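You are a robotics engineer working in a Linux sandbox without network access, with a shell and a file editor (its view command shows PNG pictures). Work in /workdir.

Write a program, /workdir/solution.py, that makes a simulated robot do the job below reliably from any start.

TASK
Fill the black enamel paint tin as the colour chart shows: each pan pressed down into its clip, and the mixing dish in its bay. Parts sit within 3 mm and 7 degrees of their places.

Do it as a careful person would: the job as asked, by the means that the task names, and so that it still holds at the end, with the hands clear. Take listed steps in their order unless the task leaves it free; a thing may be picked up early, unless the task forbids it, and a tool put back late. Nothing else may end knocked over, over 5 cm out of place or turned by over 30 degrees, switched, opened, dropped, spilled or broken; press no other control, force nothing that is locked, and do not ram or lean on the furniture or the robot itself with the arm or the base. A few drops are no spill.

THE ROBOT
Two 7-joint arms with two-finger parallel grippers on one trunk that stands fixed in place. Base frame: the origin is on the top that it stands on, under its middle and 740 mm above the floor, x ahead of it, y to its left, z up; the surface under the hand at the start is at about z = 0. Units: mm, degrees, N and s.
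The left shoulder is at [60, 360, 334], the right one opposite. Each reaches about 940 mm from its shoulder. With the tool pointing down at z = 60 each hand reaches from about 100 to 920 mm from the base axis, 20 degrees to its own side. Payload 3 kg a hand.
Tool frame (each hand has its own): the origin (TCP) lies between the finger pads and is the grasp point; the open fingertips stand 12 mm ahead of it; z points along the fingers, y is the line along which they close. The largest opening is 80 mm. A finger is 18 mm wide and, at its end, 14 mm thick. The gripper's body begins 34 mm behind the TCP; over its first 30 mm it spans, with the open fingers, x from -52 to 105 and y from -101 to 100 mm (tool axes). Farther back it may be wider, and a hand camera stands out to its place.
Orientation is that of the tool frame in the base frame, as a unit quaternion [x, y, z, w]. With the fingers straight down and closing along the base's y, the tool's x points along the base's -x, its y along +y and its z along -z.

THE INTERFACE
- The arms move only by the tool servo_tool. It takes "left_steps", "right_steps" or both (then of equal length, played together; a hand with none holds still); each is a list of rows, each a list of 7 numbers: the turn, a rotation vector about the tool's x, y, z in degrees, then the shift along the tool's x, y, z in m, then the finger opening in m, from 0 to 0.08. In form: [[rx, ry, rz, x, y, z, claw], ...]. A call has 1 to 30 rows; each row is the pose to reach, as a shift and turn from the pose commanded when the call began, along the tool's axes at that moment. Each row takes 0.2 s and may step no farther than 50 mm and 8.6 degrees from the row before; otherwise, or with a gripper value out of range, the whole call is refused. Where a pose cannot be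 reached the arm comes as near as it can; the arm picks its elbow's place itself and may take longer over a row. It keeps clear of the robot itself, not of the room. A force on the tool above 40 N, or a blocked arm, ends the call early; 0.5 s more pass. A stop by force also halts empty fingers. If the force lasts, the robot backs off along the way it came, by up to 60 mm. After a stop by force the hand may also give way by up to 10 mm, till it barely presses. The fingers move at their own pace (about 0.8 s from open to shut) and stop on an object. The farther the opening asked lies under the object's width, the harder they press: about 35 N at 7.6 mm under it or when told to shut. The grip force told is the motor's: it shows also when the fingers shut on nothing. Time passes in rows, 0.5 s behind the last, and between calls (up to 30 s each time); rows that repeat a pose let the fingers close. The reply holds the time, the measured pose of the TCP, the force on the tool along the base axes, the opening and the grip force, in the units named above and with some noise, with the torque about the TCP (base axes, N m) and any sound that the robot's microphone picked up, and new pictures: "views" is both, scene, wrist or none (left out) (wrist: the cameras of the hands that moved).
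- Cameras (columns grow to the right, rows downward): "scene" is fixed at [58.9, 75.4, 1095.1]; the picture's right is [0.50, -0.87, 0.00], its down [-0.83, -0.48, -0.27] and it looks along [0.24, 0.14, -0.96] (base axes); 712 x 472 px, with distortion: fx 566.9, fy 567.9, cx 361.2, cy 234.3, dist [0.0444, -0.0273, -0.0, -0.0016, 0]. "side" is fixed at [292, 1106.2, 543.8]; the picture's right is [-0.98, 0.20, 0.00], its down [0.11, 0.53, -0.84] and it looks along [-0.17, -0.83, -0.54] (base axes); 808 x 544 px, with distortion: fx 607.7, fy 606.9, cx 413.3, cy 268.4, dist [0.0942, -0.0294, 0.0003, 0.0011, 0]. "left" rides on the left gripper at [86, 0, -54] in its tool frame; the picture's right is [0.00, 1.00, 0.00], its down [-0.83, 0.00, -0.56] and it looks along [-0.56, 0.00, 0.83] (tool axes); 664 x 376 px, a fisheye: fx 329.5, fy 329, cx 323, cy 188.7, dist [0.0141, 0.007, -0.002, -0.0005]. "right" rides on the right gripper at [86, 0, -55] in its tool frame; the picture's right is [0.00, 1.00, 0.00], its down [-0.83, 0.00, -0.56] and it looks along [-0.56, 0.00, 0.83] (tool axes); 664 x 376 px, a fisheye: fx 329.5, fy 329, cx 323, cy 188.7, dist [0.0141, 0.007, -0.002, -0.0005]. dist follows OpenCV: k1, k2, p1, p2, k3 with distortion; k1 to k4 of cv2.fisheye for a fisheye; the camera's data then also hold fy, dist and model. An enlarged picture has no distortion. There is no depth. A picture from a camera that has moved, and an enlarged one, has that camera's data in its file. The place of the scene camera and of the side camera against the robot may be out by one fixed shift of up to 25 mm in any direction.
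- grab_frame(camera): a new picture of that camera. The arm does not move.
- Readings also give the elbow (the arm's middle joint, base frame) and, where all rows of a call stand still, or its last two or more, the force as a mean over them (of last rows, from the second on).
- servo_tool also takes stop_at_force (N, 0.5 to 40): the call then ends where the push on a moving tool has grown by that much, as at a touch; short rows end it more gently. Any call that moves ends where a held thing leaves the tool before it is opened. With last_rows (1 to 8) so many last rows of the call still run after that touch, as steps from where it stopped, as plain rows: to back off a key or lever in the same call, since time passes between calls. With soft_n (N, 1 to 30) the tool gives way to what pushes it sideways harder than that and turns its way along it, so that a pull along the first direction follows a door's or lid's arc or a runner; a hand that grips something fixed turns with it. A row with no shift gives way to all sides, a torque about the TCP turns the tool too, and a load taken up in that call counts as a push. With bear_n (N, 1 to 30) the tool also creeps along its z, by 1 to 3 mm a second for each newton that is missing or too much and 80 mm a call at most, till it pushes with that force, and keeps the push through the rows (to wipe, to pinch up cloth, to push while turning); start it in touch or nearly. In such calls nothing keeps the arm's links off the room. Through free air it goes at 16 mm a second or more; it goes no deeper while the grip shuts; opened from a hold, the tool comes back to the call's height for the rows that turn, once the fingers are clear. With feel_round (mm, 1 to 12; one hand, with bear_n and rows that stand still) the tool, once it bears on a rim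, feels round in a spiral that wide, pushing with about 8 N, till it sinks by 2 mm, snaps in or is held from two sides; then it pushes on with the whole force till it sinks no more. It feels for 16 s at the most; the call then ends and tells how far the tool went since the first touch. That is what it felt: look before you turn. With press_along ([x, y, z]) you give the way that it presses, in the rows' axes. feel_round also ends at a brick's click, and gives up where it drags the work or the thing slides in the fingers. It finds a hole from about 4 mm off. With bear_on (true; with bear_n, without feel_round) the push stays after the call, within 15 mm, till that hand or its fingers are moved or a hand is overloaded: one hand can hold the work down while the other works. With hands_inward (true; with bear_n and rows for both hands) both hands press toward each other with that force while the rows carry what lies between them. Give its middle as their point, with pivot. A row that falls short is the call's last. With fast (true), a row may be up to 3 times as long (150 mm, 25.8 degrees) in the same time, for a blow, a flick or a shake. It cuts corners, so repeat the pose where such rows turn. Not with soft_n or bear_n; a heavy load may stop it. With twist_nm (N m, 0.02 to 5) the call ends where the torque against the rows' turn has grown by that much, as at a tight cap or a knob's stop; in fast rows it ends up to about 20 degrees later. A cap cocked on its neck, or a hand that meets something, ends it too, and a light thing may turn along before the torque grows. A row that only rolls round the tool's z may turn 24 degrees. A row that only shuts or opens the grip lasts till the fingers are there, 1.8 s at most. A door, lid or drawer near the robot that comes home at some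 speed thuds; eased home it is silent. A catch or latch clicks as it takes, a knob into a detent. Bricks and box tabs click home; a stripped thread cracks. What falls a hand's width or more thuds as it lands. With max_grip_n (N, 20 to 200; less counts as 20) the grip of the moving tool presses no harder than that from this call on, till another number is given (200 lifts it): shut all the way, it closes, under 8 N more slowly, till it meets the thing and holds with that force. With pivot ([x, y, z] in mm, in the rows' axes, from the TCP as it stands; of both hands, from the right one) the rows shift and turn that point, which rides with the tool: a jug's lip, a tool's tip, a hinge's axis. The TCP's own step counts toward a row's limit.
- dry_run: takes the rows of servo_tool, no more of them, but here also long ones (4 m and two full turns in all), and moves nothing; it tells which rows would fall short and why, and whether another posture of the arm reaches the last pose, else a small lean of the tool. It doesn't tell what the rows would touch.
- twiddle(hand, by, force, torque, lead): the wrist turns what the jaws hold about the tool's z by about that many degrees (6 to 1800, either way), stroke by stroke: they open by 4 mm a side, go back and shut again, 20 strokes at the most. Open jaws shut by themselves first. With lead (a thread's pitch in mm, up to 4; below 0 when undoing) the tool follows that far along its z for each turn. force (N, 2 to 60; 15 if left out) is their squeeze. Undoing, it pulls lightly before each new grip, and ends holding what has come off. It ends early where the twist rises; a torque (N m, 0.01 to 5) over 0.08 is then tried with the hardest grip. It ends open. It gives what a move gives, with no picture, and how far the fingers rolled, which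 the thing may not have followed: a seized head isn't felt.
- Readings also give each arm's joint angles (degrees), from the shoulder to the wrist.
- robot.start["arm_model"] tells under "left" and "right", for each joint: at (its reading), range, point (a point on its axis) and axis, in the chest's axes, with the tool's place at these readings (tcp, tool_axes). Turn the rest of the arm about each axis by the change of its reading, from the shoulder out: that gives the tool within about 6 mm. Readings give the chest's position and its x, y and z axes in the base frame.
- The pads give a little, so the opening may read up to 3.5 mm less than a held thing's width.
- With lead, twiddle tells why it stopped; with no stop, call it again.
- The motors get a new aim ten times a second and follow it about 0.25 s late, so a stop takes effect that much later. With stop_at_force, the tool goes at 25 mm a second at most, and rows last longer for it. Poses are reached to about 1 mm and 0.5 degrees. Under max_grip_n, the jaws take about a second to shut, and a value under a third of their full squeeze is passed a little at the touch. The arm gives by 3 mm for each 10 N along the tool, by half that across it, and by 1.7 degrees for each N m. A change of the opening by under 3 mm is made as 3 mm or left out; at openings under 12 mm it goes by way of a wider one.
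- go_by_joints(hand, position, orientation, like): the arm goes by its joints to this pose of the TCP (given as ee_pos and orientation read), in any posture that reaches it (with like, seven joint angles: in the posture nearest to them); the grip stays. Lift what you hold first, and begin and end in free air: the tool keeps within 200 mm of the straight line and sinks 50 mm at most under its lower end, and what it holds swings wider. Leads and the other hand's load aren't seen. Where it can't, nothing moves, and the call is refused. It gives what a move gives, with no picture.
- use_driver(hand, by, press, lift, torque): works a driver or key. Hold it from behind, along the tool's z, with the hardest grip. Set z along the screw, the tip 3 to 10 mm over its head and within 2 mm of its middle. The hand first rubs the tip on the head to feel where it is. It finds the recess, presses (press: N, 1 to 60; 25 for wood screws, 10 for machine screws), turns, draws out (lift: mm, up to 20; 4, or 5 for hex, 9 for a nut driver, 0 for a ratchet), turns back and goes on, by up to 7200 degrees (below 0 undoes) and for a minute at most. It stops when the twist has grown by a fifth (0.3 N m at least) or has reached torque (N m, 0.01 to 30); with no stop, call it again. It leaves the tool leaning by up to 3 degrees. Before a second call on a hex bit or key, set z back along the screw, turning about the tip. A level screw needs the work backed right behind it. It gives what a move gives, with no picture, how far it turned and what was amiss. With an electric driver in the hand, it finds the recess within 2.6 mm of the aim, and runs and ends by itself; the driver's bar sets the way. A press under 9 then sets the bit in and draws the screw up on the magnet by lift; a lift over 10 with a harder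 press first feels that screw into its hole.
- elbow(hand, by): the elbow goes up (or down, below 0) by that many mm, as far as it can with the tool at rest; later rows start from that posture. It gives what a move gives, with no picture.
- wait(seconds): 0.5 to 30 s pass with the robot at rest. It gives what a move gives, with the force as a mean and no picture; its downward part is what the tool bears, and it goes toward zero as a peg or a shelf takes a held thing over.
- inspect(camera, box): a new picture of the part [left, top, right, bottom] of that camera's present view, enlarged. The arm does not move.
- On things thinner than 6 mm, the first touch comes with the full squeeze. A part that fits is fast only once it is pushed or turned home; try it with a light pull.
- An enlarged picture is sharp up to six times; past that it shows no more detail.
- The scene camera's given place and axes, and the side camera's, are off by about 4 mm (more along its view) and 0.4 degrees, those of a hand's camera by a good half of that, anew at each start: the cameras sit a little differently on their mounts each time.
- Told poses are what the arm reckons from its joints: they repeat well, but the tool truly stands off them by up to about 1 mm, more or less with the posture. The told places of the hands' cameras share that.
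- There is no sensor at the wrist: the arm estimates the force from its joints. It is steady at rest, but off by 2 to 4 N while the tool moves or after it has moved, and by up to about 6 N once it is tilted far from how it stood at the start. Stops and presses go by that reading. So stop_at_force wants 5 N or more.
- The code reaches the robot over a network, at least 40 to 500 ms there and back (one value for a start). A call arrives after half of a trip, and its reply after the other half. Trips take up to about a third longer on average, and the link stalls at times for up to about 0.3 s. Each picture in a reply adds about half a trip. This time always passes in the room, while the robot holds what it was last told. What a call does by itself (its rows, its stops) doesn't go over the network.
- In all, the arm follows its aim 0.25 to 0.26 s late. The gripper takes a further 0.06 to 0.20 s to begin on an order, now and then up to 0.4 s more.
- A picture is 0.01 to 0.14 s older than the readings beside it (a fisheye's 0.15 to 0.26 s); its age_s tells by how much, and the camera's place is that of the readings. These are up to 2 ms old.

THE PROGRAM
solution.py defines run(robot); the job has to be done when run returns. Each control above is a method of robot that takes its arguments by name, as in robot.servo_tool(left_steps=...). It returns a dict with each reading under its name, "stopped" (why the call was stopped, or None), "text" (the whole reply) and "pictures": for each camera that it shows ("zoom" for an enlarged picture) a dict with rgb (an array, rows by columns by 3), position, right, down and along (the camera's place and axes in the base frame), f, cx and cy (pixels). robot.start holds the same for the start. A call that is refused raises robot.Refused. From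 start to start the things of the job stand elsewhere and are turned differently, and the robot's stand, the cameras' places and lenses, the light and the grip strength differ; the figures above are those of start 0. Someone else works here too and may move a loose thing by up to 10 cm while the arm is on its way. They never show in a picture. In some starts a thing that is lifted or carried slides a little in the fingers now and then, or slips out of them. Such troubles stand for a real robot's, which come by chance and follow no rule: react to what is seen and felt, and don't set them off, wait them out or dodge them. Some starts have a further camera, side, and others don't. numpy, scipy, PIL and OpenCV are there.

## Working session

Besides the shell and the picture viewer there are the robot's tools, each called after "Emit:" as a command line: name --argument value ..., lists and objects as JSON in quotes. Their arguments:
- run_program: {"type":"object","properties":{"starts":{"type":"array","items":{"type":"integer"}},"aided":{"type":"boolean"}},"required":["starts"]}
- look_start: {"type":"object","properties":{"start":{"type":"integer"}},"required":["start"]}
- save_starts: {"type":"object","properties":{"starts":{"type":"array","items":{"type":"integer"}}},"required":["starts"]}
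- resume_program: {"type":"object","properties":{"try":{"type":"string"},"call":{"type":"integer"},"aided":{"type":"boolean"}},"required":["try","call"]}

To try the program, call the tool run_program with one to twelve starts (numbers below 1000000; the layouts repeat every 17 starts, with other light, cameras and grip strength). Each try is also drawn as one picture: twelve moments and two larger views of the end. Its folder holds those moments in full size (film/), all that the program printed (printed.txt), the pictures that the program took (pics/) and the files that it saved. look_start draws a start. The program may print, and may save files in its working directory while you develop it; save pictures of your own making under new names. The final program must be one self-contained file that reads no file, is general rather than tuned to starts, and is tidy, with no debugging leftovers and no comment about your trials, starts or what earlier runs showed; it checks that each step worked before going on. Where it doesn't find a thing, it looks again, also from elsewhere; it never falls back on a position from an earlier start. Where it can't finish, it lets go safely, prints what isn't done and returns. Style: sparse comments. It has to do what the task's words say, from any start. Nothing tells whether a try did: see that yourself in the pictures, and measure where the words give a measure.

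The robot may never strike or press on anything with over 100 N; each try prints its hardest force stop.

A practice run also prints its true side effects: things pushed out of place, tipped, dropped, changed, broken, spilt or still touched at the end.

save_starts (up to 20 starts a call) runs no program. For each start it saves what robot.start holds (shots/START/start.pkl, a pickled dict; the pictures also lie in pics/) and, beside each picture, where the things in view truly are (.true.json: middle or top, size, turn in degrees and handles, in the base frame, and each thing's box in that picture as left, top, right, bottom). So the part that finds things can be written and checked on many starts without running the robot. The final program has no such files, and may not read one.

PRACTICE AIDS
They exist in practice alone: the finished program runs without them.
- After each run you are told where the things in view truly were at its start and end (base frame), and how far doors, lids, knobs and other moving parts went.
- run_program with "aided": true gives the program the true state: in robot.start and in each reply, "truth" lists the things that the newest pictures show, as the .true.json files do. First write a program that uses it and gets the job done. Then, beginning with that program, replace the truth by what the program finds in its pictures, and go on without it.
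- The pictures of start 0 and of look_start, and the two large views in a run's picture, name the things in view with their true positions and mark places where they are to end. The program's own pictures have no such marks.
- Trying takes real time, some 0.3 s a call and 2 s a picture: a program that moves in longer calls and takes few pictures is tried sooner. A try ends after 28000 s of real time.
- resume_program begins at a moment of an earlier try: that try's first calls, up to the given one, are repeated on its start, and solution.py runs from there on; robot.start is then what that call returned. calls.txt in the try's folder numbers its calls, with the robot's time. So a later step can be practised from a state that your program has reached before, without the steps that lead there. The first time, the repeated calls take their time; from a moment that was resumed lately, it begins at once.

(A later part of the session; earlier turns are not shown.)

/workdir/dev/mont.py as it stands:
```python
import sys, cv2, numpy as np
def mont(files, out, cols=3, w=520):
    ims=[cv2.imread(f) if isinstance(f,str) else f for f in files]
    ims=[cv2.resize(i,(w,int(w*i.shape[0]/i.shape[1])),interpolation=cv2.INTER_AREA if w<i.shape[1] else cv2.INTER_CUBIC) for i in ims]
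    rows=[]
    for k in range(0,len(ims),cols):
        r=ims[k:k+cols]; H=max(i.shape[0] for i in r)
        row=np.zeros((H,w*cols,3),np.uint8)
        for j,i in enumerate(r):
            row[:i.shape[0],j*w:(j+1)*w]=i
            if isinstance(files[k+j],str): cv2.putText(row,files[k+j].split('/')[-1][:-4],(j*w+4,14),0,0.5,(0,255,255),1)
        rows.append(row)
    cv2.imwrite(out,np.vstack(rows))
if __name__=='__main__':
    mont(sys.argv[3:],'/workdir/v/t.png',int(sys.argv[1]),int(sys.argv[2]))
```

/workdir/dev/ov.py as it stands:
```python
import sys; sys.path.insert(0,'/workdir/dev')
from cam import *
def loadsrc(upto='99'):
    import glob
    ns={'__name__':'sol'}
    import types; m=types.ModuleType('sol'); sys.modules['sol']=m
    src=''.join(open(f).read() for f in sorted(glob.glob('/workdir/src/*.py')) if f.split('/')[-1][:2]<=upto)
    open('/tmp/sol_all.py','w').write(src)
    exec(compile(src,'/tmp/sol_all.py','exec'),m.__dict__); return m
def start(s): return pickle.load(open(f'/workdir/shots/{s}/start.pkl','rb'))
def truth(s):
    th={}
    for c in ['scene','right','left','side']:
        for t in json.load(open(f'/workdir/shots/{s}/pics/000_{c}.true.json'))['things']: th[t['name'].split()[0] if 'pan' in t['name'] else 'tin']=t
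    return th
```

Emit:
run_program --starts '[46,62,48,18,20,27,30,32,41,43,53,34]'

```text
start 46: the program ran to its end; ended at 925 s after 591 calls; force stops 0; side effects: none; picture: runs/021_start46/film.png
truly, at the start (base frame, mm): black enamel paint tin middle [279.0, 264.0, 11.0], turned -84.0 degrees; lemon watercolour pan middle [171.0, 358.0, 6.0], turned -160.0 degrees; orange watercolour pan middle [225.0, 457.0, 12.0], turned -15.0 degrees; scarlet watercolour pan middle [76.0, -63.0, 6.0], turned 154.0 degrees; rose watercolour pan middle [78.0, 637.0, 6.0], turned 52.0 degrees; violet watercolour pan middle [482.0, 70.0, 6.0], turned 24.0 degrees; cobalt watercolour pan middle [346.0, -173.0, 6.0], turned -91.0 degrees; sky watercolour pan middle [197.0, -164.0, 6.0], turned -10.0 degrees; teal watercolour pan middle [389.0, 556.0, 6.0], turned -2.0 degrees; lime watercolour pan middle [238.0, 556.0, 12.0], turned -35.0 degrees; forest watercolour pan middle [36.0, 231.0, 6.0], turned 82.0 degrees; ochre watercolour pan middle [321.0, 464.0, 12.0], turned -13.0 degrees; sienna watercolour pan middle [293.0, 691.0, 6.0], turned 100.0 degrees; maroon watercolour pan middle [526.0, 87.0, 6.0], turned 178.0 degrees; grey watercolour pan middle [374.0, 628.0, 6.0], turned 171.0 degrees; black watercolour pan middle [275.0, -199.0, 6.0], turned -78.0 degrees
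truly, at the end (base frame, mm): black enamel paint tin middle [278.0, 264.0, 11.0], turned -84.0 degrees; lemon watercolour pan middle [171.0, 357.0, 6.0], turned -160.0 degrees; orange watercolour pan middle [294.0, 352.0, 14.0], turned -84.0 degrees; scarlet watercolour pan middle [296.0, 330.0, 14.0], turned 96.0 degrees; rose watercolour pan middle [299.0, 307.0, 14.0], turned -84.0 degrees; violet watercolour pan middle [301.0, 286.0, 14.0], turned 96.0 degrees; cobalt watercolour pan middle [304.0, 263.0, 14.0], turned 96.0 degrees; sky watercolour pan middle [306.0, 241.0, 14.0], turned 96.0 degrees; teal watercolour pan middle [309.0, 219.0, 14.0], turned -84.0 degrees; lime watercolour pan middle [241.0, 369.0, 14.0], turned -84.0 degrees; forest watercolour pan middle [244.0, 347.0, 14.0], turned 96.0 degrees; ochre watercolour pan middle [246.0, 324.0, 14.0], turned -84.0 degrees; sienna watercolour pan middle [249.0, 303.0, 14.0], turned -84.0 degrees; maroon watercolour pan middle [251.0, 280.0, 14.0], turned -84.0 degrees; grey watercolour pan middle [254.0, 258.0, 14.0], turned 96.0 degrees; black watercolour pan middle [256.0, 236.0, 14.0], turned 96.0 degrees
Not in the tin: lemon

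start 62: the program ran to its end; ended at 777 s after 535 calls; force stops 0; side effects: none; picture: runs/021_start62/film.png
truly, at the start (base frame, mm): black enamel paint tin middle [295.0, 62.0, 11.0], turned -92.0 degrees; lemon watercolour pan middle [139.0, 433.0, 6.0], turned -9.0 degrees; orange watercolour pan middle [466.0, 318.0, 6.0], turned -41.0 degrees; scarlet watercolour pan middle [344.0, -287.0, 12.0], turned -18.0 degrees; rose watercolour pan middle [387.0, 304.0, 6.0], turned 131.0 degrees; violet watercolour pan middle [442.0, -172.0, 6.0], turned 31.0 degrees; cobalt watercolour pan middle [249.0, -221.0, 12.0], turned 28.0 degrees; sky watercolour pan middle [300.0, -367.0, 6.0], turned 139.0 degrees; teal watercolour pan middle [247.0, 323.0, 12.0], turned -13.0 degrees; lime watercolour pan middle [269.0, 477.0, 6.0], turned 129.0 degrees; forest watercolour pan middle [181.0, 110.0, 6.0], turned 122.0 degrees; ochre watercolour pan middle [279.0, 248.0, 12.0], turned -94.0 degrees; sienna watercolour pan middle [78.0, 141.0, 6.0], turned 118.0 degrees; maroon watercolour pan middle [453.0, -107.0, 6.0], turned 78.0 degrees; grey watercolour pan middle [391.0, 249.0, 6.0], turned 150.0 degrees; black watercolour pan middle [225.0, -406.0, 6.0], turned -5.0 degrees
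truly, at the end (base frame, mm): black enamel paint tin middle [295.0, 62.0, 11.0], turned -92.0 degrees; lemon watercolour pan middle [324.0, 169.0, 14.0], turned 88.0 degrees; orange watercolour pan middle [323.0, 147.0, 14.0], turned -92.0 degrees; scarlet watercolour pan middle [322.0, 125.0, 14.0], turned -92.0 degrees; rose watercolour pan middle [322.0, 103.0, 14.0], turned 88.0 degrees; violet watercolour pan middle [321.0, 80.0, 14.0], turned 88.0 degrees; cobalt watercolour pan middle [320.0, 57.0, 14.0], turned 88.0 degrees; sky watercolour pan middle [319.0, 34.0, 14.0], turned 88.0 degrees; teal watercolour pan middle [319.0, 13.0, 14.0], turned -92.0 degrees; lime watercolour pan middle [274.0, 171.0, 14.0], turned 88.0 degrees; forest watercolour pan middle [273.0, 148.0, 14.0], turned 88.0 degrees; ochre watercolour pan middle [272.0, 127.0, 14.0], turned -92.0 degrees; sienna watercolour pan middle [271.0, 104.0, 14.0], turned 88.0 degrees; maroon watercolour pan middle [271.0, 81.0, 14.0], turned 88.0 degrees; grey watercolour pan middle [270.0, 59.0, 14.0], turned 88.0 degrees; black watercolour pan middle [269.0, 37.0, 14.0], turned -92.0 degrees
The tin is filled as the chart shows.

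start 48: the program ran to its end; ended at 917 s after 635 calls; force stops 0; side effects: none; picture: runs/021_start48/film.png
truly, at the start (base frame, mm): black enamel paint tin middle [292.0, 357.0, 11.0], turned -78.0 degrees; lemon watercolour pan middle [164.0, 286.0, 6.0], turned 176.0 degrees; orange watercolour pan middle [393.0, 590.0, 6.0], turned -109.0 degrees; scarlet watercolour pan middle [444.0, 129.0, 6.0], turned 1.0 degrees; rose watercolour pan middle [394.0, 541.0, 6.0], turned -81.0 degrees; violet watercolour pan middle [574.0, 79.0, 6.0], turned -54.0 degrees; cobalt watercolour pan middle [277.0, -37.0, 6.0], turned -8.0 degrees; sky watercolour pan middle [326.0, 31.0, 12.0], turned -112.0 degrees; teal watercolour pan middle [353.0, 763.0, 6.0], turned 18.0 degrees; lime watercolour pan middle [130.0, 544.0, 6.0], turned -82.0 degrees; forest watercolour pan middle [336.0, 177.0, 12.0], turned 75.0 degrees; ochre watercolour pan middle [431.0, 648.0, 6.0], turned 140.0 degrees; sienna watercolour pan middle [322.0, 632.0, 12.0], turned -164.0 degrees; maroon watercolour pan middle [246.0, 163.0, 12.0], turned -101.0 degrees; grey watercolour pan middle [22.0, 696.0, 6.0], turned -84.0 degrees; black watercolour pan middle [401.0, -50.0, 6.0], turned -123.0 degrees
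truly, at the end (base frame, mm): black enamel paint tin middle [293.0, 360.0, 11.0], turned -78.0 degrees; lemon watercolour pan middle [294.0, 472.0, 14.0], turned 102.0 degrees; orange watercolour pan middle [299.0, 449.0, 14.0], turned -78.0 degrees; scarlet watercolour pan middle [304.0, 427.0, 14.0], turned -78.0 degrees; rose watercolour pan middle [309.0, 405.0, 14.0], turned 102.0 degrees; violet watercolour pan middle [313.0, 383.0, 14.0], turned -78.0 degrees; cobalt watercolour pan middle [318.0, 362.0, 14.0], turned 102.0 degrees; sky watercolour pan middle [323.0, 340.0, 14.0], turned 102.0 degrees; teal watercolour pan middle [328.0, 317.0, 14.0], turned 102.0 degrees; lime watercolour pan middle [245.0, 461.0, 14.0], turned -78.0 degrees; forest watercolour pan middle [250.0, 439.0, 14.0], turned -78.0 degrees; ochre watercolour pan middle [255.0, 417.0, 14.0], turned -78.0 degrees; sienna watercolour pan middle [260.0, 395.0, 14.0], turned -78.0 degrees; maroon watercolour pan middle [264.0, 372.0, 14.0], turned 102.0 degrees; grey watercolour pan middle [269.0, 350.0, 14.0], turned 102.0 degrees; black watercolour pan middle [274.0, 329.0, 14.0], turned -78.0 degrees
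The tin is filled as the chart shows.

start 18: the program ran to its end; ended at 866 s after 580 calls; force stops 1, the hardest at 52 N; side effects: none; picture: runs/021_start18/film.png
truly, at the start (base frame, mm): black enamel paint tin middle [310.0, 163.0, 11.0], turned -87.0 degrees; lemon watercolour pan middle [239.0, 487.0, 12.0], turned 144.0 degrees; orange watercolour pan middle [325.0, 447.0, 6.0], turned -82.0 degrees; scarlet watercolour pan middle [324.0, -33.0, 12.0], turned 146.0 degrees; rose watercolour pan middle [387.0, 419.0, 6.0], turned 94.0 degrees; violet watercolour pan middle [338.0, -261.0, 6.0], turned -116.0 degrees; cobalt watercolour pan middle [260.0, -268.0, 6.0], turned 32.0 degrees; sky watercolour pan middle [538.0, -36.0, 6.0], turned -130.0 degrees; teal watercolour pan middle [359.0, 569.0, 6.0], turned -137.0 degrees; lime watercolour pan middle [177.0, 396.0, 12.0], turned -26.0 degrees; forest watercolour pan middle [232.0, -128.0, 12.0], turned 17.0 degrees; ochre watercolour pan middle [236.0, 435.0, 12.0], turned -61.0 degrees; sienna watercolour pan middle [335.0, 403.0, 6.0], turned 79.0 degrees; maroon watercolour pan middle [122.0, 54.0, 6.0], turned -56.0 degrees; grey watercolour pan middle [196.0, 240.0, 6.0], turned -109.0 degrees; black watercolour pan middle [158.0, -205.0, 6.0], turned -12.0 degrees
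truly, at the end (base frame, mm): black enamel paint tin middle [310.0, 163.0, 11.0], turned -88.0 degrees; lemon watercolour pan middle [331.0, 273.0, 14.0], turned 92.0 degrees; orange watercolour pan middle [331.0, 250.0, 14.0], turned -88.0 degrees; scarlet watercolour pan middle [332.0, 227.0, 14.0], turned 92.0 degrees; rose watercolour pan middle [333.0, 205.0, 14.0], turned -88.0 degrees; violet watercolour pan middle [334.0, 182.0, 14.0], turned -88.0 degrees; cobalt watercolour pan middle [335.0, 160.0, 14.0], turned 92.0 degrees; sky watercolour pan middle [336.0, 138.0, 14.0], turned -88.0 degrees; teal watercolour pan middle [337.0, 116.0, 14.0], turned -88.0 degrees; lime watercolour pan middle [280.0, 270.0, 14.0], turned -88.0 degrees; forest watercolour pan middle [281.0, 248.0, 14.0], turned 92.0 degrees; ochre watercolour pan middle [282.0, 226.0, 14.0], turned -88.0 degrees; sienna watercolour pan middle [283.0, 203.0, 14.0], turned 92.0 degrees; maroon watercolour pan middle [284.0, 181.0, 14.0], turned 92.0 degrees; grey watercolour pan middle [285.0, 158.0, 14.0], turned -88.0 degrees; black watercolour pan middle [286.0, 135.0, 14.0], turned -88.0 degrees
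The tin is filled as the chart shows.

start 20: the program ran to its end; ended at 882 s after 598 calls; force stops 0; side effects: none; picture: runs/021_start20/film.png
truly, at the start (base frame, mm): black enamel paint tin middle [314.0, 67.0, 11.0], turned -168.0 degrees; lemon watercolour pan middle [449.0, 229.0, 6.0], turned -123.0 degrees; orange watercolour pan middle [441.0, 460.0, 6.0], turned -3.0 degrees; scarlet watercolour pan middle [315.0, -329.0, 6.0], turned -34.0 degrees; rose watercolour pan middle [513.0, 351.0, 6.0], turned -62.0 degrees; violet watercolour pan middle [440.0, -179.0, 6.0], turned 8.0 degrees; cobalt watercolour pan middle [404.0, -319.0, 6.0], turned -113.0 degrees; sky watercolour pan middle [296.0, -238.0, 12.0], turned -29.0 degrees; teal watercolour pan middle [252.0, 334.0, 12.0], turned 70.0 degrees; lime watercolour pan middle [164.0, 442.0, 6.0], turned -43.0 degrees; forest watercolour pan middle [293.0, -161.0, 12.0], turned -167.0 degrees; ochre watercolour pan middle [265.0, 489.0, 6.0], turned 80.0 degrees; sienna watercolour pan middle [351.0, 348.0, 12.0], turned -11.0 degrees; maroon watercolour pan middle [108.0, -103.0, 6.0], turned -152.0 degrees; grey watercolour pan middle [189.0, 387.0, 6.0], turned 140.0 degrees; black watercolour pan middle [169.0, -69.0, 6.0], turned 42.0 degrees
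truly, at the end (base frame, mm): black enamel paint tin middle [314.0, 67.0, 11.0], turned -168.0 degrees; lemon watercolour pan middle [426.0, 66.0, 14.0], turned 12.0 degrees; orange watercolour pan middle [404.0, 61.0, 14.0], turned 12.0 degrees; scarlet watercolour pan middle [382.0, 56.0, 14.0], turned 12.0 degrees; rose watercolour pan middle [360.0, 52.0, 14.0], turned -168.0 degrees; violet watercolour pan middle [338.0, 47.0, 14.0], turned -168.0 degrees; cobalt watercolour pan middle [316.0, 42.0, 14.0], turned -168.0 degrees; sky watercolour pan middle [294.0, 37.0, 14.0], turned 12.0 degrees; teal watercolour pan middle [272.0, 32.0, 14.0], turned 12.0 degrees; lime watercolour pan middle [415.0, 115.0, 14.0], turned -168.0 degrees; forest watercolour pan middle [393.0, 110.0, 14.0], turned 12.0 degrees; ochre watercolour pan middle [372.0, 105.0, 14.0], turned 12.0 degrees; sienna watercolour pan middle [350.0, 101.0, 14.0], turned 12.0 degrees; maroon watercolour pan middle [328.0, 96.0, 14.0], turned -168.0 degrees; grey watercolour pan middle [306.0, 91.0, 14.0], turned -168.0 degrees; black watercolour pan middle [284.0, 86.0, 14.0], turned -168.0 degrees
The tin is filled as the chart shows.

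start 27: the program ran to its end; ended at 836 s after 559 calls; force stops 2, the hardest at 41 N; side effects: none; picture: runs/021_start27/film.png
truly, at the start (base frame, mm): black enamel paint tin middle [296.0, 261.0, 11.0], turned -94.0 degrees; lemon watercolour pan middle [447.0, 469.0, 6.0], turned 104.0 degrees; orange watercolour pan middle [437.0, 591.0, 6.0], turned 45.0 degrees; scarlet watercolour pan middle [497.0, 94.0, 6.0], turned -66.0 degrees; rose watercolour pan middle [186.0, 605.0, 6.0], turned 114.0 degrees; violet watercolour pan middle [305.0, -187.0, 6.0], turned 157.0 degrees; cobalt watercolour pan middle [196.0, -145.0, 6.0], turned -36.0 degrees; sky watercolour pan middle [184.0, 205.0, 6.0], turned -21.0 degrees; teal watercolour pan middle [313.0, 550.0, 12.0], turned -118.0 degrees; lime watercolour pan middle [248.0, 570.0, 12.0], turned 8.0 degrees; forest watercolour pan middle [90.0, -41.0, 6.0], turned 35.0 degrees; ochre watercolour pan middle [294.0, 475.0, 12.0], turned 83.0 degrees; sienna watercolour pan middle [360.0, 571.0, 6.0], turned -1.0 degrees; maroon watercolour pan middle [462.0, -70.0, 6.0], turned 158.0 degrees; grey watercolour pan middle [284.0, 675.0, 6.0], turned 83.0 degrees; black watercolour pan middle [257.0, -127.0, 6.0], turned -159.0 degrees
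truly, at the end (base frame, mm): black enamel paint tin middle [296.0, 262.0, 11.0], turned -94.0 degrees; lemon watercolour pan middle [328.0, 369.0, 14.0], turned 86.0 degrees; orange watercolour pan middle [327.0, 347.0, 14.0], turned -94.0 degrees; scarlet watercolour pan middle [325.0, 324.0, 14.0], turned -94.0 degrees; rose watercolour pan middle [324.0, 301.0, 14.0], turned 86.0 degrees; violet watercolour pan middle [322.0, 278.0, 14.0], turned -94.0 degrees; cobalt watercolour pan middle [321.0, 257.0, 14.0], turned 86.0 degrees; sky watercolour pan middle [319.0, 234.0, 14.0], turned 86.0 degrees; teal watercolour pan middle [318.0, 212.0, 14.0], turned 86.0 degrees; lime watercolour pan middle [278.0, 372.0, 14.0], turned 86.0 degrees; forest watercolour pan middle [277.0, 349.0, 14.0], turned -94.0 degrees; ochre watercolour pan middle [275.0, 327.0, 14.0], turned 86.0 degrees; sienna watercolour pan middle [274.0, 305.0, 14.0], turned 86.0 degrees; maroon watercolour pan middle [272.0, 283.0, 14.0], turned -94.0 degrees; grey watercolour pan middle [271.0, 260.0, 14.0], turned 86.0 degrees; black watercolour pan middle [269.0, 238.0, 14.0], turned -94.0 degrees
The tin is filled as the chart shows.

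start 30: the program ran to its end; ended at 784 s after 523 calls; force stops 1, the hardest at 40 N; side effects: none; picture: runs/021_start30/film.png
truly, at the start (base frame, mm): black enamel paint tin middle [280.0, 147.0, 11.0], turned -90.0 degrees; lemon watercolour pan middle [372.0, 324.0, 6.0], turned -160.0 degrees; orange watercolour pan middle [383.0, 468.0, 6.0], turned 99.0 degrees; scarlet watercolour pan middle [91.0, -122.0, 6.0], turned -175.0 degrees; rose watercolour pan middle [244.0, 410.0, 12.0], turned -31.0 degrees; violet watercolour pan middle [389.0, -266.0, 6.0], turned 125.0 degrees; cobalt watercolour pan middle [303.0, -108.0, 12.0], turned 72.0 degrees; sky watercolour pan middle [179.0, -264.0, 6.0], turned 170.0 degrees; teal watercolour pan middle [259.0, 573.0, 6.0], turned -101.0 degrees; lime watercolour pan middle [434.0, 373.0, 6.0], turned 171.0 degrees; forest watercolour pan middle [256.0, -25.0, 12.0], turned -7.0 degrees; ochre watercolour pan middle [331.0, 549.0, 6.0], turned 9.0 degrees; sienna watercolour pan middle [107.0, 214.0, 6.0], turned 99.0 degrees; maroon watercolour pan middle [247.0, -133.0, 12.0], turned 0.0 degrees; grey watercolour pan middle [254.0, 351.0, 12.0], turned -64.0 degrees; black watercolour pan middle [73.0, -178.0, 6.0], turned -148.0 degrees
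truly, at the end (base frame, mm): black enamel paint tin middle [280.0, 147.0, 11.0], turned -89.0 degrees; lemon watercolour pan middle [304.0, 256.0, 14.0], turned -89.0 degrees; orange watercolour pan middle [304.0, 234.0, 14.0], turned -89.0 degrees; scarlet watercolour pan middle [304.0, 211.0, 14.0], turned 91.0 degrees; rose watercolour pan middle [304.0, 188.0, 14.0], turned -89.0 degrees; violet watercolour pan middle [305.0, 167.0, 14.0], turned -89.0 degrees; cobalt watercolour pan middle [305.0, 143.0, 14.0], turned 91.0 degrees; sky watercolour pan middle [305.0, 122.0, 14.0], turned 91.0 degrees; teal watercolour pan middle [305.0, 99.0, 14.0], turned 91.0 degrees; lime watercolour pan middle [254.0, 255.0, 14.0], turned -89.0 degrees; forest watercolour pan middle [254.0, 232.0, 17.0], turned 91.0 degrees; ochre watercolour pan middle [254.0, 211.0, 14.0], turned -89.0 degrees; sienna watercolour pan middle [254.0, 188.0, 14.0], turned 91.0 degrees; maroon watercolour pan middle [254.0, 166.0, 14.0], turned -89.0 degrees; grey watercolour pan middle [255.0, 144.0, 14.0], turned -89.0 degrees; black watercolour pan middle [255.0, 121.0, 14.0], turned 91.0 degrees
The tin is filled as the chart shows.

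start 32: the program ran to its end; ended at 815 s after 501 calls; force stops 1, the hardest at 49 N; side effects: none; picture: runs/021_start32/film.png
truly, at the start (base frame, mm): black enamel paint tin middle [359.0, 200.0, 11.0], turned 164.0 degrees; lemon watercolour pan middle [122.0, 250.0, 6.0], turned -140.0 degrees; orange watercolour pan middle [150.0, 202.0, 6.0], turned -109.0 degrees; scarlet watercolour pan middle [261.0, -283.0, 6.0], turned 116.0 degrees; rose watercolour pan middle [287.0, 571.0, 6.0], turned 35.0 degrees; violet watercolour pan middle [383.0, -216.0, 6.0], turned 82.0 degrees; cobalt watercolour pan middle [484.0, -45.0, 6.0], turned 164.0 degrees; sky watercolour pan middle [361.0, -266.0, 6.0], turned 20.0 degrees; teal watercolour pan middle [142.0, 108.0, 6.0], turned -39.0 degrees; lime watercolour pan middle [467.0, 388.0, 6.0], turned 144.0 degrees; forest watercolour pan middle [148.0, -26.0, 6.0], turned -144.0 degrees; ochre watercolour pan middle [145.0, 541.0, 6.0], turned -90.0 degrees; sienna watercolour pan middle [81.0, 576.0, 6.0], turned -152.0 degrees; maroon watercolour pan middle [237.0, 8.0, 6.0], turned -93.0 degrees; grey watercolour pan middle [449.0, 488.0, 6.0], turned -103.0 degrees; black watercolour pan middle [83.0, -153.0, 6.0], turned -145.0 degrees
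truly, at the end (base frame, mm): black enamel paint tin middle [359.0, 200.0, 11.0], turned 164.0 degrees; lemon watercolour pan middle [456.0, 146.0, 14.0], turned 164.0 degrees; orange watercolour pan middle [434.0, 152.0, 14.0], turned 164.0 degrees; scarlet watercolour pan middle [414.0, 158.0, 14.0], turned 164.0 degrees; rose watercolour pan middle [392.0, 165.0, 14.0], turned -16.0 degrees; violet watercolour pan middle [371.0, 171.0, 14.0], turned 164.0 degrees; cobalt watercolour pan middle [349.0, 177.0, 14.0], turned 164.0 degrees; sky watercolour pan middle [327.0, 184.0, 14.0], turned -16.0 degrees; teal watercolour pan middle [306.0, 190.0, 14.0], turned -16.0 degrees; lime watercolour pan middle [470.0, 194.0, 14.0], turned 164.0 degrees; forest watercolour pan middle [449.0, 200.0, 14.0], turned -16.0 degrees; ochre watercolour pan middle [427.0, 207.0, 14.0], turned 164.0 degrees; sienna watercolour pan middle [406.0, 213.0, 14.0], turned 164.0 degrees; maroon watercolour pan middle [384.0, 219.0, 14.0], turned 164.0 degrees; grey watercolour pan middle [363.0, 226.0, 14.0], turned 164.0 degrees; black watercolour pan middle [341.0, 232.0, 14.0], turned 164.0 degrees
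The tin is filled as the chart shows.

start 41: the program ran to its end; ended at 893 s after 555 calls; force stops 0; side effects: none; picture: runs/021_start41/film.png
truly, at the start (base frame, mm): black enamel paint tin middle [214.0, -2.0, 11.0], turned 9.0 degrees; lemon watercolour pan middle [368.0, 274.0, 6.0], turned 128.0 degrees; orange watercolour pan middle [240.0, 410.0, 12.0], turned -83.0 degrees; scarlet watercolour pan middle [436.0, -52.0, 6.0], turned 173.0 degrees; rose watercolour pan middle [296.0, 286.0, 12.0], turned -118.0 degrees; violet watercolour pan middle [425.0, 10.0, 6.0], turned -39.0 degrees; cobalt watercolour pan middle [269.0, -127.0, 12.0], turned 122.0 degrees; sky watercolour pan middle [46.0, -152.0, 6.0], turned 24.0 degrees; teal watercolour pan middle [368.0, 375.0, 6.0], turned 72.0 degrees; lime watercolour pan middle [354.0, 199.0, 6.0], turned 86.0 degrees; forest watercolour pan middle [400.0, -334.0, 6.0], turned -7.0 degrees; ochre watercolour pan middle [390.0, 87.0, 6.0], turned 145.0 degrees; sienna watercolour pan middle [383.0, 148.0, 6.0], turned 90.0 degrees; maroon watercolour pan middle [172.0, -119.0, 6.0], turned -91.0 degrees; grey watercolour pan middle [296.0, 382.0, 12.0], turned -159.0 degrees; black watercolour pan middle [381.0, -184.0, 12.0], turned -113.0 degrees
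truly, at the end (base frame, mm): black enamel paint tin middle [214.0, -2.0, 11.0], turned 9.0 degrees; lemon watercolour pan middle [103.0, 5.0, 14.0], turned -171.0 degrees; orange watercolour pan middle [126.0, 9.0, 14.0], turned 9.0 degrees; scarlet watercolour pan middle [148.0, 12.0, 14.0], turned 9.0 degrees; rose watercolour pan middle [169.0, 16.0, 14.0], turned -171.0 degrees; violet watercolour pan middle [191.0, 20.0, 14.0], turned 9.0 degrees; cobalt watercolour pan middle [214.0, 23.0, 14.0], turned -171.0 degrees; sky watercolour pan middle [236.0, 27.0, 14.0], turned 9.0 degrees; teal watercolour pan middle [258.0, 31.0, 14.0], turned 9.0 degrees; lime watercolour pan middle [112.0, -45.0, 14.0], turned -171.0 degrees; forest watercolour pan middle [133.0, -41.0, 14.0], turned -171.0 degrees; ochre watercolour pan middle [156.0, -37.0, 14.0], turned 9.0 degrees; sienna watercolour pan middle [178.0, -33.0, 14.0], turned 9.0 degrees; maroon watercolour pan middle [200.0, -30.0, 14.0], turned 9.0 degrees; grey watercolour pan middle [222.0, -26.0, 14.0], turned -171.0 degrees; black watercolour pan middle [244.0, -22.0, 14.0], turned -171.0 degrees
The tin is filled as the chart shows.

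start 43: the program ran to its end; ended at 981 s after 605 calls; force stops 0; side effects: none; picture: runs/021_start43/film.png
truly, at the start (base frame, mm): black enamel paint tin middle [309.0, 264.0, 11.0], turned -91.0 degrees; lemon watercolour pan middle [294.0, 507.0, 12.0], turned 6.0 degrees; orange watercolour pan middle [269.0, 679.0, 6.0], turned 164.0 degrees; scarlet watercolour pan middle [229.0, 29.0, 12.0], turned 82.0 degrees; rose watercolour pan middle [191.0, 218.0, 6.0], turned -121.0 degrees; violet watercolour pan middle [100.0, 106.0, 6.0], turned 95.0 degrees; cobalt watercolour pan middle [315.0, -1.0, 12.0], turned -153.0 degrees; sky watercolour pan middle [93.0, 8.0, 6.0], turned 28.0 degrees; teal watercolour pan middle [380.0, 515.0, 6.0], turned -33.0 degrees; lime watercolour pan middle [375.0, 447.0, 6.0], turned 13.0 degrees; forest watercolour pan middle [473.0, 66.0, 6.0], turned 29.0 degrees; ochre watercolour pan middle [480.0, 658.0, 6.0], turned -85.0 degrees; sienna watercolour pan middle [211.0, 523.0, 12.0], turned -15.0 degrees; maroon watercolour pan middle [400.0, -25.0, 12.0], turned 56.0 degrees; grey watercolour pan middle [298.0, 598.0, 12.0], turned 16.0 degrees; black watercolour pan middle [230.0, -24.0, 12.0], turned 169.0 degrees
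truly, at the end (base frame, mm): black enamel paint tin middle [309.0, 265.0, 11.0], turned -90.0 degrees; lemon watercolour pan middle [335.0, 373.0, 14.0], turned 90.0 degrees; orange watercolour pan middle [335.0, 351.0, 14.0], turned -90.0 degrees; scarlet watercolour pan middle [335.0, 328.0, 14.0], turned 90.0 degrees; rose watercolour pan middle [335.0, 305.0, 14.0], turned -90.0 degrees; violet watercolour pan middle [335.0, 283.0, 14.0], turned 90.0 degrees; cobalt watercolour pan middle [335.0, 260.0, 14.0], turned 90.0 degrees; sky watercolour pan middle [334.0, 238.0, 14.0], turned -90.0 degrees; teal watercolour pan middle [334.0, 216.0, 14.0], turned -90.0 degrees; lime watercolour pan middle [285.0, 373.0, 14.0], turned 90.0 degrees; forest watercolour pan middle [285.0, 351.0, 14.0], turned 90.0 degrees; ochre watercolour pan middle [285.0, 328.0, 14.0], turned -90.0 degrees; sienna watercolour pan middle [285.0, 306.0, 14.0], turned -90.0 degrees; maroon watercolour pan middle [285.0, 284.0, 14.0], turned 90.0 degrees; grey watercolour pan middle [284.0, 261.0, 14.0], turned -90.0 degrees; black watercolour pan middle [284.0, 239.0, 14.0], turned 90.0 degrees
The tin is filled as the chart shows.

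start 53: the program ran to its end; ended at 966 s after 611 calls; force stops 0; side effects: none; picture: runs/021_start53/film.png
truly, at the start (base frame, mm): black enamel paint tin middle [273.0, 160.0, 11.0], turned -89.0 degrees; lemon watercolour pan middle [401.0, 548.0, 6.0], turned 1.0 degrees; orange watercolour pan middle [76.0, 468.0, 6.0], turned -76.0 degrees; scarlet watercolour pan middle [263.0, -131.0, 12.0], turned 26.0 degrees; rose watercolour pan middle [236.0, 499.0, 12.0], turned -103.0 degrees; violet watercolour pan middle [84.0, 104.0, 6.0], turned -73.0 degrees; cobalt watercolour pan middle [288.0, -55.0, 12.0], turned 151.0 degrees; sky watercolour pan middle [246.0, -23.0, 12.0], turned -95.0 degrees; teal watercolour pan middle [158.0, 102.0, 6.0], turned 9.0 degrees; lime watercolour pan middle [408.0, 342.0, 6.0], turned -137.0 degrees; forest watercolour pan middle [79.0, 36.0, 6.0], turned 87.0 degrees; ochre watercolour pan middle [113.0, 237.0, 6.0], turned -6.0 degrees; sienna watercolour pan middle [408.0, 400.0, 6.0], turned -10.0 degrees; maroon watercolour pan middle [180.0, -224.0, 6.0], turned -166.0 degrees; grey watercolour pan middle [305.0, 568.0, 6.0], turned -79.0 degrees; black watercolour pan middle [85.0, -49.0, 6.0], turned -37.0 degrees
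truly, at the end (base frame, mm): black enamel paint tin middle [273.0, 159.0, 11.0], turned -89.0 degrees; lemon watercolour pan middle [296.0, 268.0, 14.0], turned -89.0 degrees; orange watercolour pan middle [296.0, 245.0, 14.0], turned 91.0 degrees; scarlet watercolour pan middle [297.0, 224.0, 14.0], turned 91.0 degrees; rose watercolour pan middle [297.0, 200.0, 14.0], turned 91.0 degrees; violet watercolour pan middle [298.0, 179.0, 14.0], turned -89.0 degrees; cobalt watercolour pan middle [298.0, 155.0, 14.0], turned 91.0 degrees; sky watercolour pan middle [299.0, 134.0, 14.0], turned -89.0 degrees; teal watercolour pan middle [299.0, 111.0, 14.0], turned -89.0 degrees; lime watercolour pan middle [246.0, 267.0, 14.0], turned -89.0 degrees; forest watercolour pan middle [246.0, 244.0, 14.0], turned 91.0 degrees; ochre watercolour pan middle [247.0, 222.0, 14.0], turned 91.0 degrees; sienna watercolour pan middle [247.0, 199.0, 14.0], turned -89.0 degrees; maroon watercolour pan middle [248.0, 177.0, 14.0], turned 91.0 degrees; grey watercolour pan middle [248.0, 155.0, 14.0], turned -89.0 degrees; black watercolour pan middle [248.0, 133.0, 14.0], turned -89.0 degrees
The tin is filled as the chart shows.

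start 34: the program ran to its end; ended at 885 s after 597 calls; force stops 0; side effects: none; picture: runs/021_start34/film.png
truly, at the start (base frame, mm): black enamel paint tin middle [301.0, 264.0, 11.0], turned -97.0 degrees; lemon watercolour pan middle [371.0, 437.0, 6.0], turned -129.0 degrees; orange watercolour pan middle [387.0, 541.0, 6.0], turned 117.0 degrees; scarlet watercolour pan middle [348.0, 63.0, 12.0], turned -91.0 degrees; rose watercolour pan middle [382.0, 592.0, 6.0], turned -86.0 degrees; violet watercolour pan middle [226.0, -80.0, 12.0], turned -26.0 degrees; cobalt watercolour pan middle [174.0, -173.0, 6.0], turned -64.0 degrees; sky watercolour pan middle [448.0, 95.0, 6.0], turned -129.0 degrees; teal watercolour pan middle [108.0, 605.0, 6.0], turned -154.0 degrees; lime watercolour pan middle [236.0, 562.0, 12.0], turned -33.0 degrees; forest watercolour pan middle [537.0, -60.0, 6.0], turned -81.0 degrees; ochre watercolour pan middle [258.0, 679.0, 6.0], turned 36.0 degrees; sienna watercolour pan middle [422.0, 441.0, 6.0], turned -78.0 degrees; maroon watercolour pan middle [83.0, -21.0, 6.0], turned -144.0 degrees; grey watercolour pan middle [229.0, 507.0, 12.0], turned -160.0 degrees; black watercolour pan middle [270.0, -196.0, 6.0], turned -174.0 degrees
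truly, at the end (base frame, mm): black enamel paint tin middle [301.0, 265.0, 11.0], turned -97.0 degrees; lemon watercolour pan middle [340.0, 369.0, 14.0], turned -97.0 degrees; orange watercolour pan middle [337.0, 348.0, 14.0], turned 83.0 degrees; scarlet watercolour pan middle [334.0, 325.0, 14.0], turned -97.0 degrees; rose watercolour pan middle [331.0, 303.0, 14.0], turned 83.0 degrees; violet watercolour pan middle [328.0, 281.0, 14.0], turned 83.0 degrees; cobalt watercolour pan middle [325.0, 258.0, 14.0], turned -97.0 degrees; sky watercolour pan middle [323.0, 236.0, 14.0], turned -97.0 degrees; teal watercolour pan middle [320.0, 214.0, 14.0], turned 83.0 degrees; lime watercolour pan middle [290.0, 376.0, 14.0], turned 83.0 degrees; forest watercolour pan middle [287.0, 354.0, 14.0], turned -97.0 degrees; ochre watercolour pan middle [284.0, 332.0, 14.0], turned 83.0 degrees; sienna watercolour pan middle [282.0, 309.0, 14.0], turned -97.0 degrees; maroon watercolour pan middle [279.0, 287.0, 14.0], turned 83.0 degrees; grey watercolour pan middle [276.0, 265.0, 14.0], turned 83.0 degrees; black watercolour pan middle [273.0, 243.0, 14.0], turned 83.0 degrees
The tin is filled as the chart shows.
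```

```bash
cd /workdir; for s in 46 62 48 18 20 27 30 32 41 43 53 34; do echo "--- $s"; grep -n -E "TROUBLE|no route|no view|== (slide|press)|passed its limit|SHORT|SLID" runs/021_start$s/log.txt | grep -v ":dry" | cut -c1-150; done
```

```text
--- 46
150:held 2.5 0.55 -0.02 SLID
472:SHORT [ 0.2 -0.   9.7]
474:TROUBLE the hand did not get to the part
485:== slide 9 right Touch(spin=220, lean=30, roll=12, shift=0.0) 27 [ 34.8 232.    0. ] [ 25. 220.   0.]
612:== slide 0 right Touch(spin=310, lean=40, roll=-12, shift=0.0) 35 [171.2 358.2   0. ] [184. 285.   0.]
620:SHORT [ 2.5 -3.2  4.1]
622:SHORT [ 0.4 -0.4  4.3]
623:TROUBLE the pan was not under the fingers
625:SHORT [ 0.3 -0.2 -6.8]
633:== slide 0 right Touch(spin=310, lean=40, roll=-12, shift=0.0) 48 [170.9 357.6   0. ] [184. 284.   0.]
640:TROUBLE the pan was not under the fingers
648:== slide 0 right Touch(spin=310, lean=40, roll=-12, shift=0.0) 95 [170.5 357.8   0. ] [184. 284.   0.]
653:SHORT [ 2.9 -3.2  4.4]
655:SHORT [ 2.4 -2.5 19.1]
656:TROUBLE the pan was not under the fingers
--- 62
141:held 1.25 0.69 0.06 SLID
173:held 2.5 0.74 -0.03 SLID
321:held 2.75 0.61 0.07 SLID
435:held 1.5 0.62 0.36 SLID
497:== slide 14 left Touch(spin=270, lean=30, roll=12, shift=0.0) 27 [ 225.3 -405.4    0. ] [ 228. -376.    0.]
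555:SHORT [1.6 2.8 2.2]
561:SHORT [-0.1 -0.3 -4.1]
584:TROUBLE the part is not where it was
--- 48
234:held 1.25 0.59 0.05 SLID
276:TROUBLE there is no way to get there
553:held 2.75 0.68 -0.01 SLID
570:TROUBLE the part is not down in its place
586:TROUBLE the part is not where it was
602:TROUBLE the fingers did not close on the part
661:== slide 0 right Touch(spin=120, lean=30, roll=-12, shift=0.0) 20 [166.  286.9   0. ] [178. 279.   0.]
--- 18
122:    156.3 l [334.  184.6  26.5] w 29.1 q 111 35 -57 157 86 29 -114 F [-1.5, -1.0, -0.7] stopped in row 17 (left hand): the force on the tool passe
209:held 1.0 0.66 0.13 SLID
246:held 3.0 0.57 -0.12 SLID
449:TROUBLE there is no room for the fingers
492:held 1.0 0.78 0.25 SLID
509:== slide 8 right Touch(spin=190, lean=40, roll=-12, shift=0.0) 21 [176.9 397.6   6. ] [189. 406.   6.]
--- 20
472:TROUBLE there is no room for the fingers
527:== slide 13 right Touch(spin=200, lean=30, roll=-12, shift=0.0) 19 [188.8 387.1   0. ] [200. 377.   0.]
580:== slide 15 left Touch(spin=320, lean=40, roll=-12, shift=0.0) 22 [  84.7 -238.9    0. ] [  84. -224.    0.]
--- 27
86:TROUBLE the right arm was stopped: stopped (right hand): the held thing left the tool; the commanded pose is now the measured one
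196:held 1.0 0.55 0.08 SLID
218:TROUBLE the part is not where it was
267:held 1.5 0.86 0.26 SLID
423:held 2.75 0.52 -0.11 SLID
459:held 1.75 0.72 0.16 SLID
498:    635.1 l [278.1 375.9  28.6] w 29.0 q -38 17 9 163 56 47 1 F [-0.8, 0.1, 0.6] stopped in row 14 (left hand): the force on the tool passed its l
637:    799.5 r [269.5 237.5  26.8] w 28.8 q 59 42 11 106 -15 32 -185 F [-0.2, 1.0, 0.9] stopped in row 13 (right hand): the force on the tool passed 
--- 30
151:    189.5 l [305.2 143.3  28. ] w 29.0 q 50 14 -9 161 -23 12 -24 F [-0.6, 0.2, 1.4] stopped in row 13 (left hand): the force on the tool passed it
232:held 1.25 0.55 0.24 SLID
265:held 1.5 0.62 0.19 SLID
383:held 2.0 0.52 0.01 SLID
499:TROUBLE the left arm was stopped: stopped (left hand): the held thing left the tool; the commanded pose is now the measured one
--- 32
313:    419.0 l [320.7 237.3  27.5] w 29.0 q 107 35 -62 160 74 37 -41 F [0.0, 1.7, 0.4] stopped in row 11 (left hand): the force on the tool passed it
494:== slide 0 right Touch(spin=290, lean=40, roll=12, shift=0.0) 22 [121.2 250.1  -0. ] [131. 239.  -0.]
--- 41
87:held 2.0 0.7 0.15 SLID
202:held 1.25 0.6 0.22 SLID
623:TROUBLE the left arm was stopped: stopped (left hand): the held thing left the tool; the commanded pose is now the measured one
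--- 43
89:held 4.25 0.78 -0.0 SLID
227:TROUBLE the part is not down in its place
392:TROUBLE there is no room for the fingers
407:TROUBLE there is no room for the fingers
421:TROUBLE there is no room for the fingers
474:TROUBLE the left hand was stopped: stopped in row 3 (left hand): the held thing left the tool; the commanded pose is now the measured one
485:TROUBLE the part is not where it was
622:TROUBLE the left arm was stopped: stopped (left hand): the held thing left the tool; the commanded pose is now the measured one
--- 53
506:== slide 10 right Touch(spin=160, lean=40, roll=12, shift=0.0) 21 [113.7 239.5   0. ] [126. 231.   0.]
556:SHORT [ 0.1 -0.3 10.8]
558:TROUBLE the hand did not get to the part
616:== slide 1 left Touch(spin=10, lean=40, roll=12, shift=0.0) 45 [ 75.  467.7   0. ] [167. 517.   0.]
--- 34
115:TROUBLE the part is not where it was
294:TROUBLE the left hand was stopped: stopped in row 8 (left hand): the force on the tool changed by as much as was asked; the commanded pose now lie
519:TROUBLE the left hand was stopped: stopped in row 8 (left hand): the force on the tool changed by as much as was asked; the commanded pose now lie
562:TROUBLE the left hand was stopped: stopped in row 7 (left hand): the force on the tool changed by as much as was asked; the commanded pose now lie
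580:TROUBLE the right hand was stopped: stopped in row 7 (right hand): the force on the tool changed by as much as was asked; the commanded pose now l
```

```bash
cd /workdir; n=$(grep -n "== direct 9 " runs/021_start30/log.txt | head -1 | cut -d: -f1); sed -n "$n,$((n+62))p" runs/021_start30/log.txt | cut -c1-210
```

```text
== direct 9 right Grasp(spin=180, lean=10, shift=0, depth=5.2) 10 [255.4 -24.3   6. ]
    386.2 r [304.4 255.5  68.3] w 35.0 q 66 40 2 100 -2 39 -20 F [0.1, -0.3, -1.8]  
    388.7 r [261.1 -26.   67.9] w 35.0 q 47 10 11 153 20 20 46 F [0.5, -1.1, -0.2]  
picture 69 right zoom
sight [255.4 -24.3   6. ] [256.21 -24.37   5.51] 172.5 20 0.87
    390.8 r [256.6 -24.2  38.3] w 35.0 q 47 16 11 152 21 16 45 F [0.7, -0.9, 0.9]  
    392.8 r [256.9 -24.3  26.5] w 35.0 q 46 19 12 152 21 14 44 F [-0.1, -0.8, 0.0]  
there [0.45 0.08 0.12]
    393.9 r [256.9 -24.3  26.5] w 29.1 q 46 19 12 152 21 14 44 F [-0.1, -0.7, 0.1]  
picture 70 right zoom
    395.6 r [256.6 -24.6  40.1] w 29.0 q 47 16 11 152 21 16 45 F [0.6, 0.2, -0.6]  
    396.8 r [261.4 -25.3  67.6] w 29.0 q 47 10 11 153 19 21 46 F [-0.5, -0.1, -1.7]  
    398.5 r [226.3 120.2  68.8] w 29.0 q 41 28 26 126 -8 41 25 F [2.8, -0.8, -0.5]  
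    400.1 r [254.3 238.6  70. ] w 29.0 q 38 48 39 98 -38 58 5 F [1.1, -0.9, 1.7]  
picture 71 right zoom
held 0.0 0.5 0.5 
picture 72 right zoom
tin [279.82 147.89   0.  ] -89.57 34 0.54
    402.5 r [254.4 234.1  45.1] w 29.0 q 39 50 37 98 -39 56 5 F [-0.6, -0.5, 1.7]  
    406.5 r [254.7 233.7  28.6] w 29.0 q 40 51 36 97 -40 54 6 F [1.5, -0.1, 0.6] stopped in row 17 (right hand): the force on the tool changed by as much as was asked; the commanded pose now lies on the row's l
seat 8 [ 0.57 -0.1   0.22]
    410.5 r [254.4 234.2  27.9] w 29.1 q 40 51 36 97 -40 54 6 F [2.2, 3.4, -0.5] stopped in row 15 (right hand): the force on the tool changed by as much as was asked; the commanded pose now lies on the row's l
seat 26 [ 0.27  0.4  -0.48]
    411.7 r [254.3 232.2  27.2] w 35.2 q 40 52 36 97 -40 54 5 F [0.4, -0.1, -1.5]  
    413.0 r [254.5 232.5  39.1] w 35.3 q 39 50 37 98 -39 55 5 F [2.4, 1.0, -2.1]  
    413.8 r [254.7 232.6  41.4] w 35.3 q 39 50 37 98 -39 55 5 F [1.8, 0.7, -3.3]  
    415.1 r [254.7 237.3  69.1] w 35.3 q 39 47 38 98 -37 57 4 F [1.4, -0.2, 0.7]  
== direct 13 right Grasp(spin=180, lean=10, shift=0, depth=5.2) 12 [255.4 351.    6. ]
    416.2 r [254.5 237.4  69. ] w 35.3 q 39 47 38 98 -37 57 4 F [1.3, -0.1, 0.6]  
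    420.3 r [363.8 302.2 114.4] w 35.3 q 28 58 50 84 -52 56 -115 F [1.6, -1.1, -0.4]  
    423.0 r [258.  345.7  68. ] w 35.3 q 31 70 57 82 -60 53 -195 F [1.8, -1.4, 0.8]  
picture 73 right zoom
sight [255.4 351.    6. ] [254.32 351.7    5.38] 115.8 20 0.89
    425.1 r [254.9 351.1  38.3] w 35.3 q 33 73 55 79 -61 51 -196 F [2.6, 2.6, 1.5]  
    427.1 r [254.9 351.3  26.6] w 35.3 q 34 74 55 79 -61 51 -196 F [3.8, -0.7, 0.2]  
there [ 0.5  -0.25  0.22]
    428.2 r [254.9 351.3  26.5] w 29.1 q 34 74 54 79 -61 51 -195 F [3.7, -1.4, 0.6]  
picture 74 right zoom
    430.0 r [255.  351.3  40.4] w 29.0 q 33 72 55 80 -61 51 -195 F [2.7, -0.5, -0.7]  
    431.3 r [256.9 346.3  68.3] w 29.0 q 31 69 57 82 -59 53 -195 F [2.4, 0.0, -2.2]  
    433.6 r [395.1 275.6 199.6] w 29.0 q 29 35 34 104 -36 25 -192 F [2.0, -0.5, -0.7]  
    435.2 r [254.5 137.2  70. ] w 29.0 q 41 26 22 134 -24 12 -186 F [3.0, -1.1, 0.4]  
picture 75 right zoom
held 0.0 0.7 0.7 
picture 76 right zoom
tin [279.54 147.98   0.  ] -89.66 33 0.6
    437.6 r [254.8 142.6  45.2] w 29.0 q 44 30 19 132 -26 10 -183 F [1.8, -1.0, 1.3]  
    442.1 r [254.6 143.2  28.6] w 29.0 q 46 32 17 131 -28 9 -182 F [0.4, 0.1, 1.3] stopped in row 18 (right hand): the force on the tool changed by as much as was asked; the commanded pose now lies on the row's
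seat 8 [ 0.09 -0.06  0.22]
    445.8 r [254.5 143.6  27.8] w 29.1 q 46 33 17 131 -29 9 -181 F [-0.3, -1.0, 0.7] stopped in row 15 (right hand): the force on the tool changed by as much as was asked; the commanded pose now lies on the row
seat 26 [-0.01  0.34 -0.58]
    447.4 r [254.9 144.7  28. ] w 35.0 q 46 33 17 131 -29 9 -181 F [-0.8, -1.4, -0.1]  
    448.6 r [255.  144.5  39.5] w 35.0 q 44 31 18 132 -28 10 -182 F [0.8, 1.1, -2.0]  
    449.5 r [254.8 144.4  41.2] w 35.0 q 44 31 19 132 -28 10 -182 F [1.1, 0.8, -1.6]  
    450.7 r [254.7 138.1  69.2] w 35.0 q 40 26 23 134 -26 13 -184 F [0.7, 0.8, -1.8]  
== direct 3 right Grasp(spin=0, lean=-20, shift=0, depth=5.2) 12 [244.  412.4   6. ]
    452.4 r [254.7 138.3  69.1] w 35.0 q 40 26 23 134 -26 13 -184 F [0.7, 0.8, -1.9]  
    455.6 r [296.3 354.5  71. ] w 35.0 q 40 60 38 80 -26 41 -105 F [0.5, -0.6, -0.4]  
    457.2 r [252.6 406.7  67.2] w 35.0 q 47 73 45 58 -28 55 -69 F [0.9, -1.3, -0.4]  
picture 77 right zoom
sight [244.  412.4   6. ] [243.99 410.9    6.  ] 148.8 20 0.77
    459.1 r [244.3 410.9  39.6] w 35.0 q 49 76 44 56 -28 54 -69 F [3.4, 0.9, -1.3]  
    461.4 r [244.4 410.6  27.5] w 35.0 q 50 78 44 55 -28 54 -70 F [3.7, 1.1, 0.6]  
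```

```bash
cd /workdir; grep -n -E "^==|check|TROUBLE" runs/021_start30/log.txt | cut -c1-140; tail -22 runs/021_start30/log.txt | grep picture; python3 dev/kv.py runs/021_start30 3 560 "[70,71,72,76,80,84]"
```

```text
71:== direct 2 left Grasp(spin=0, lean=10, shift=0, depth=5.2) 20 [  91.4 -122.5    0. ]
102:== direct 4 left Grasp(spin=0, lean=10, shift=0, depth=5.2) 12 [ 388.5 -266.2    0. ]
131:== direct 5 left Grasp(spin=180, lean=10, shift=0, depth=5.2) 7 [ 302.4 -108.1    6. ]
157:== direct 7 left Grasp(spin=0, lean=10, shift=0, depth=5.2) 15 [259.4 574.5  -0. ]
185:== direct 12 left Grasp(spin=180, lean=10, shift=0, depth=5.2) 17 [ 246.5 -132.9    6. ]
213:== direct 15 left Grasp(spin=180, lean=10, shift=0, depth=5.2) 9 [ 534.3 -101.6   -0. ]
249:== direct 14 left Grasp(spin=0, lean=10, shift=0, depth=5.2) 17 [  73.1 -177.7    0. ]
282:== direct 0 right Grasp(spin=0, lean=0, shift=0, depth=5.2) 5 [372.3 323.6   0. ]
312:== direct 9 right Grasp(spin=180, lean=10, shift=0, depth=5.2) 10 [255.4 -24.3   6. ]
339:== direct 13 right Grasp(spin=180, lean=10, shift=0, depth=5.2) 12 [255.4 351.    6. ]
367:== direct 3 right Grasp(spin=0, lean=-20, shift=0, depth=5.2) 12 [244.  412.4   6. ]
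401:== direct 11 right Grasp(spin=0, lean=-20, shift=0, depth=5.2) 4 [106.7 214.4   0. ]
428:== direct 1 left Grasp(spin=0, lean=30, shift=0, depth=5.2) 17 [382.8 469.6  -0. ]
457:== direct 6 left Grasp(spin=180, lean=30, shift=0, depth=5.2) 12 [ 178.4 -263.5    0. ]
485:== direct 8 left Grasp(spin=180, lean=10, shift=0, depth=5.2) 25 [435.8 374.1   0. ]
499:TROUBLE the left arm was stopped: stopped (left hand): the held thing left the tool; the commanded pose is now the measured one
505:== direct 8 right Grasp(spin=0, lean=30, shift=3, depth=5.2) 27 [480.3 342.    0. ]
536:== stage 10 left Grasp(spin=90, lean=20, shift=0, depth=5.2) 7 [330.6 550.1  -0. ] [260. 390.   0.]
563:== direct 10 right Grasp(spin=180, lean=0, shift=0, depth=5.2) 24 [260.2 390.2   6. ]
594:== direct 16 right Grasp(spin=0, lean=10, shift=0, depth=5.2) 2 [ 376.1 -103.3    6. ]
626:check [0.03 0.   0.02 0.01 0.03 0.03 0.03 0.03 0.03 0.01 0.03 0.01 0.01 0.01 0.01 0.02] True
627:check dish [-0.3  0.6  0. ] 26 0.7
picture 110 right whole
picture 111 right zoomTraceback (most recent call last):
  File "/workdir/dev/kv.py", line 18, in <module>
    mont([show(kload(S,f'/workdir/runs/{run}/k{k:03d}.pkl')) for k in ks],'/workdir/v/t.png',cols,w)
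               ~~~~~^^^^^^^^^^^^^^^^^^^^^^^^^^^^^^^^^^^^^^^
  File "/workdir/dev/kv.py", line 6, in kload
    d=pickle.load(open(f,'rb')); p=d['pic']; p['rgb']=cv2.imdecode(p['rgb'],1)[...,::-1].copy()
                  ~~~~^^^^^^^^
FileNotFoundError: [Errno 2] No such file or directory: '/workdir/runs/runs/021_start30/k070.pkl'
```

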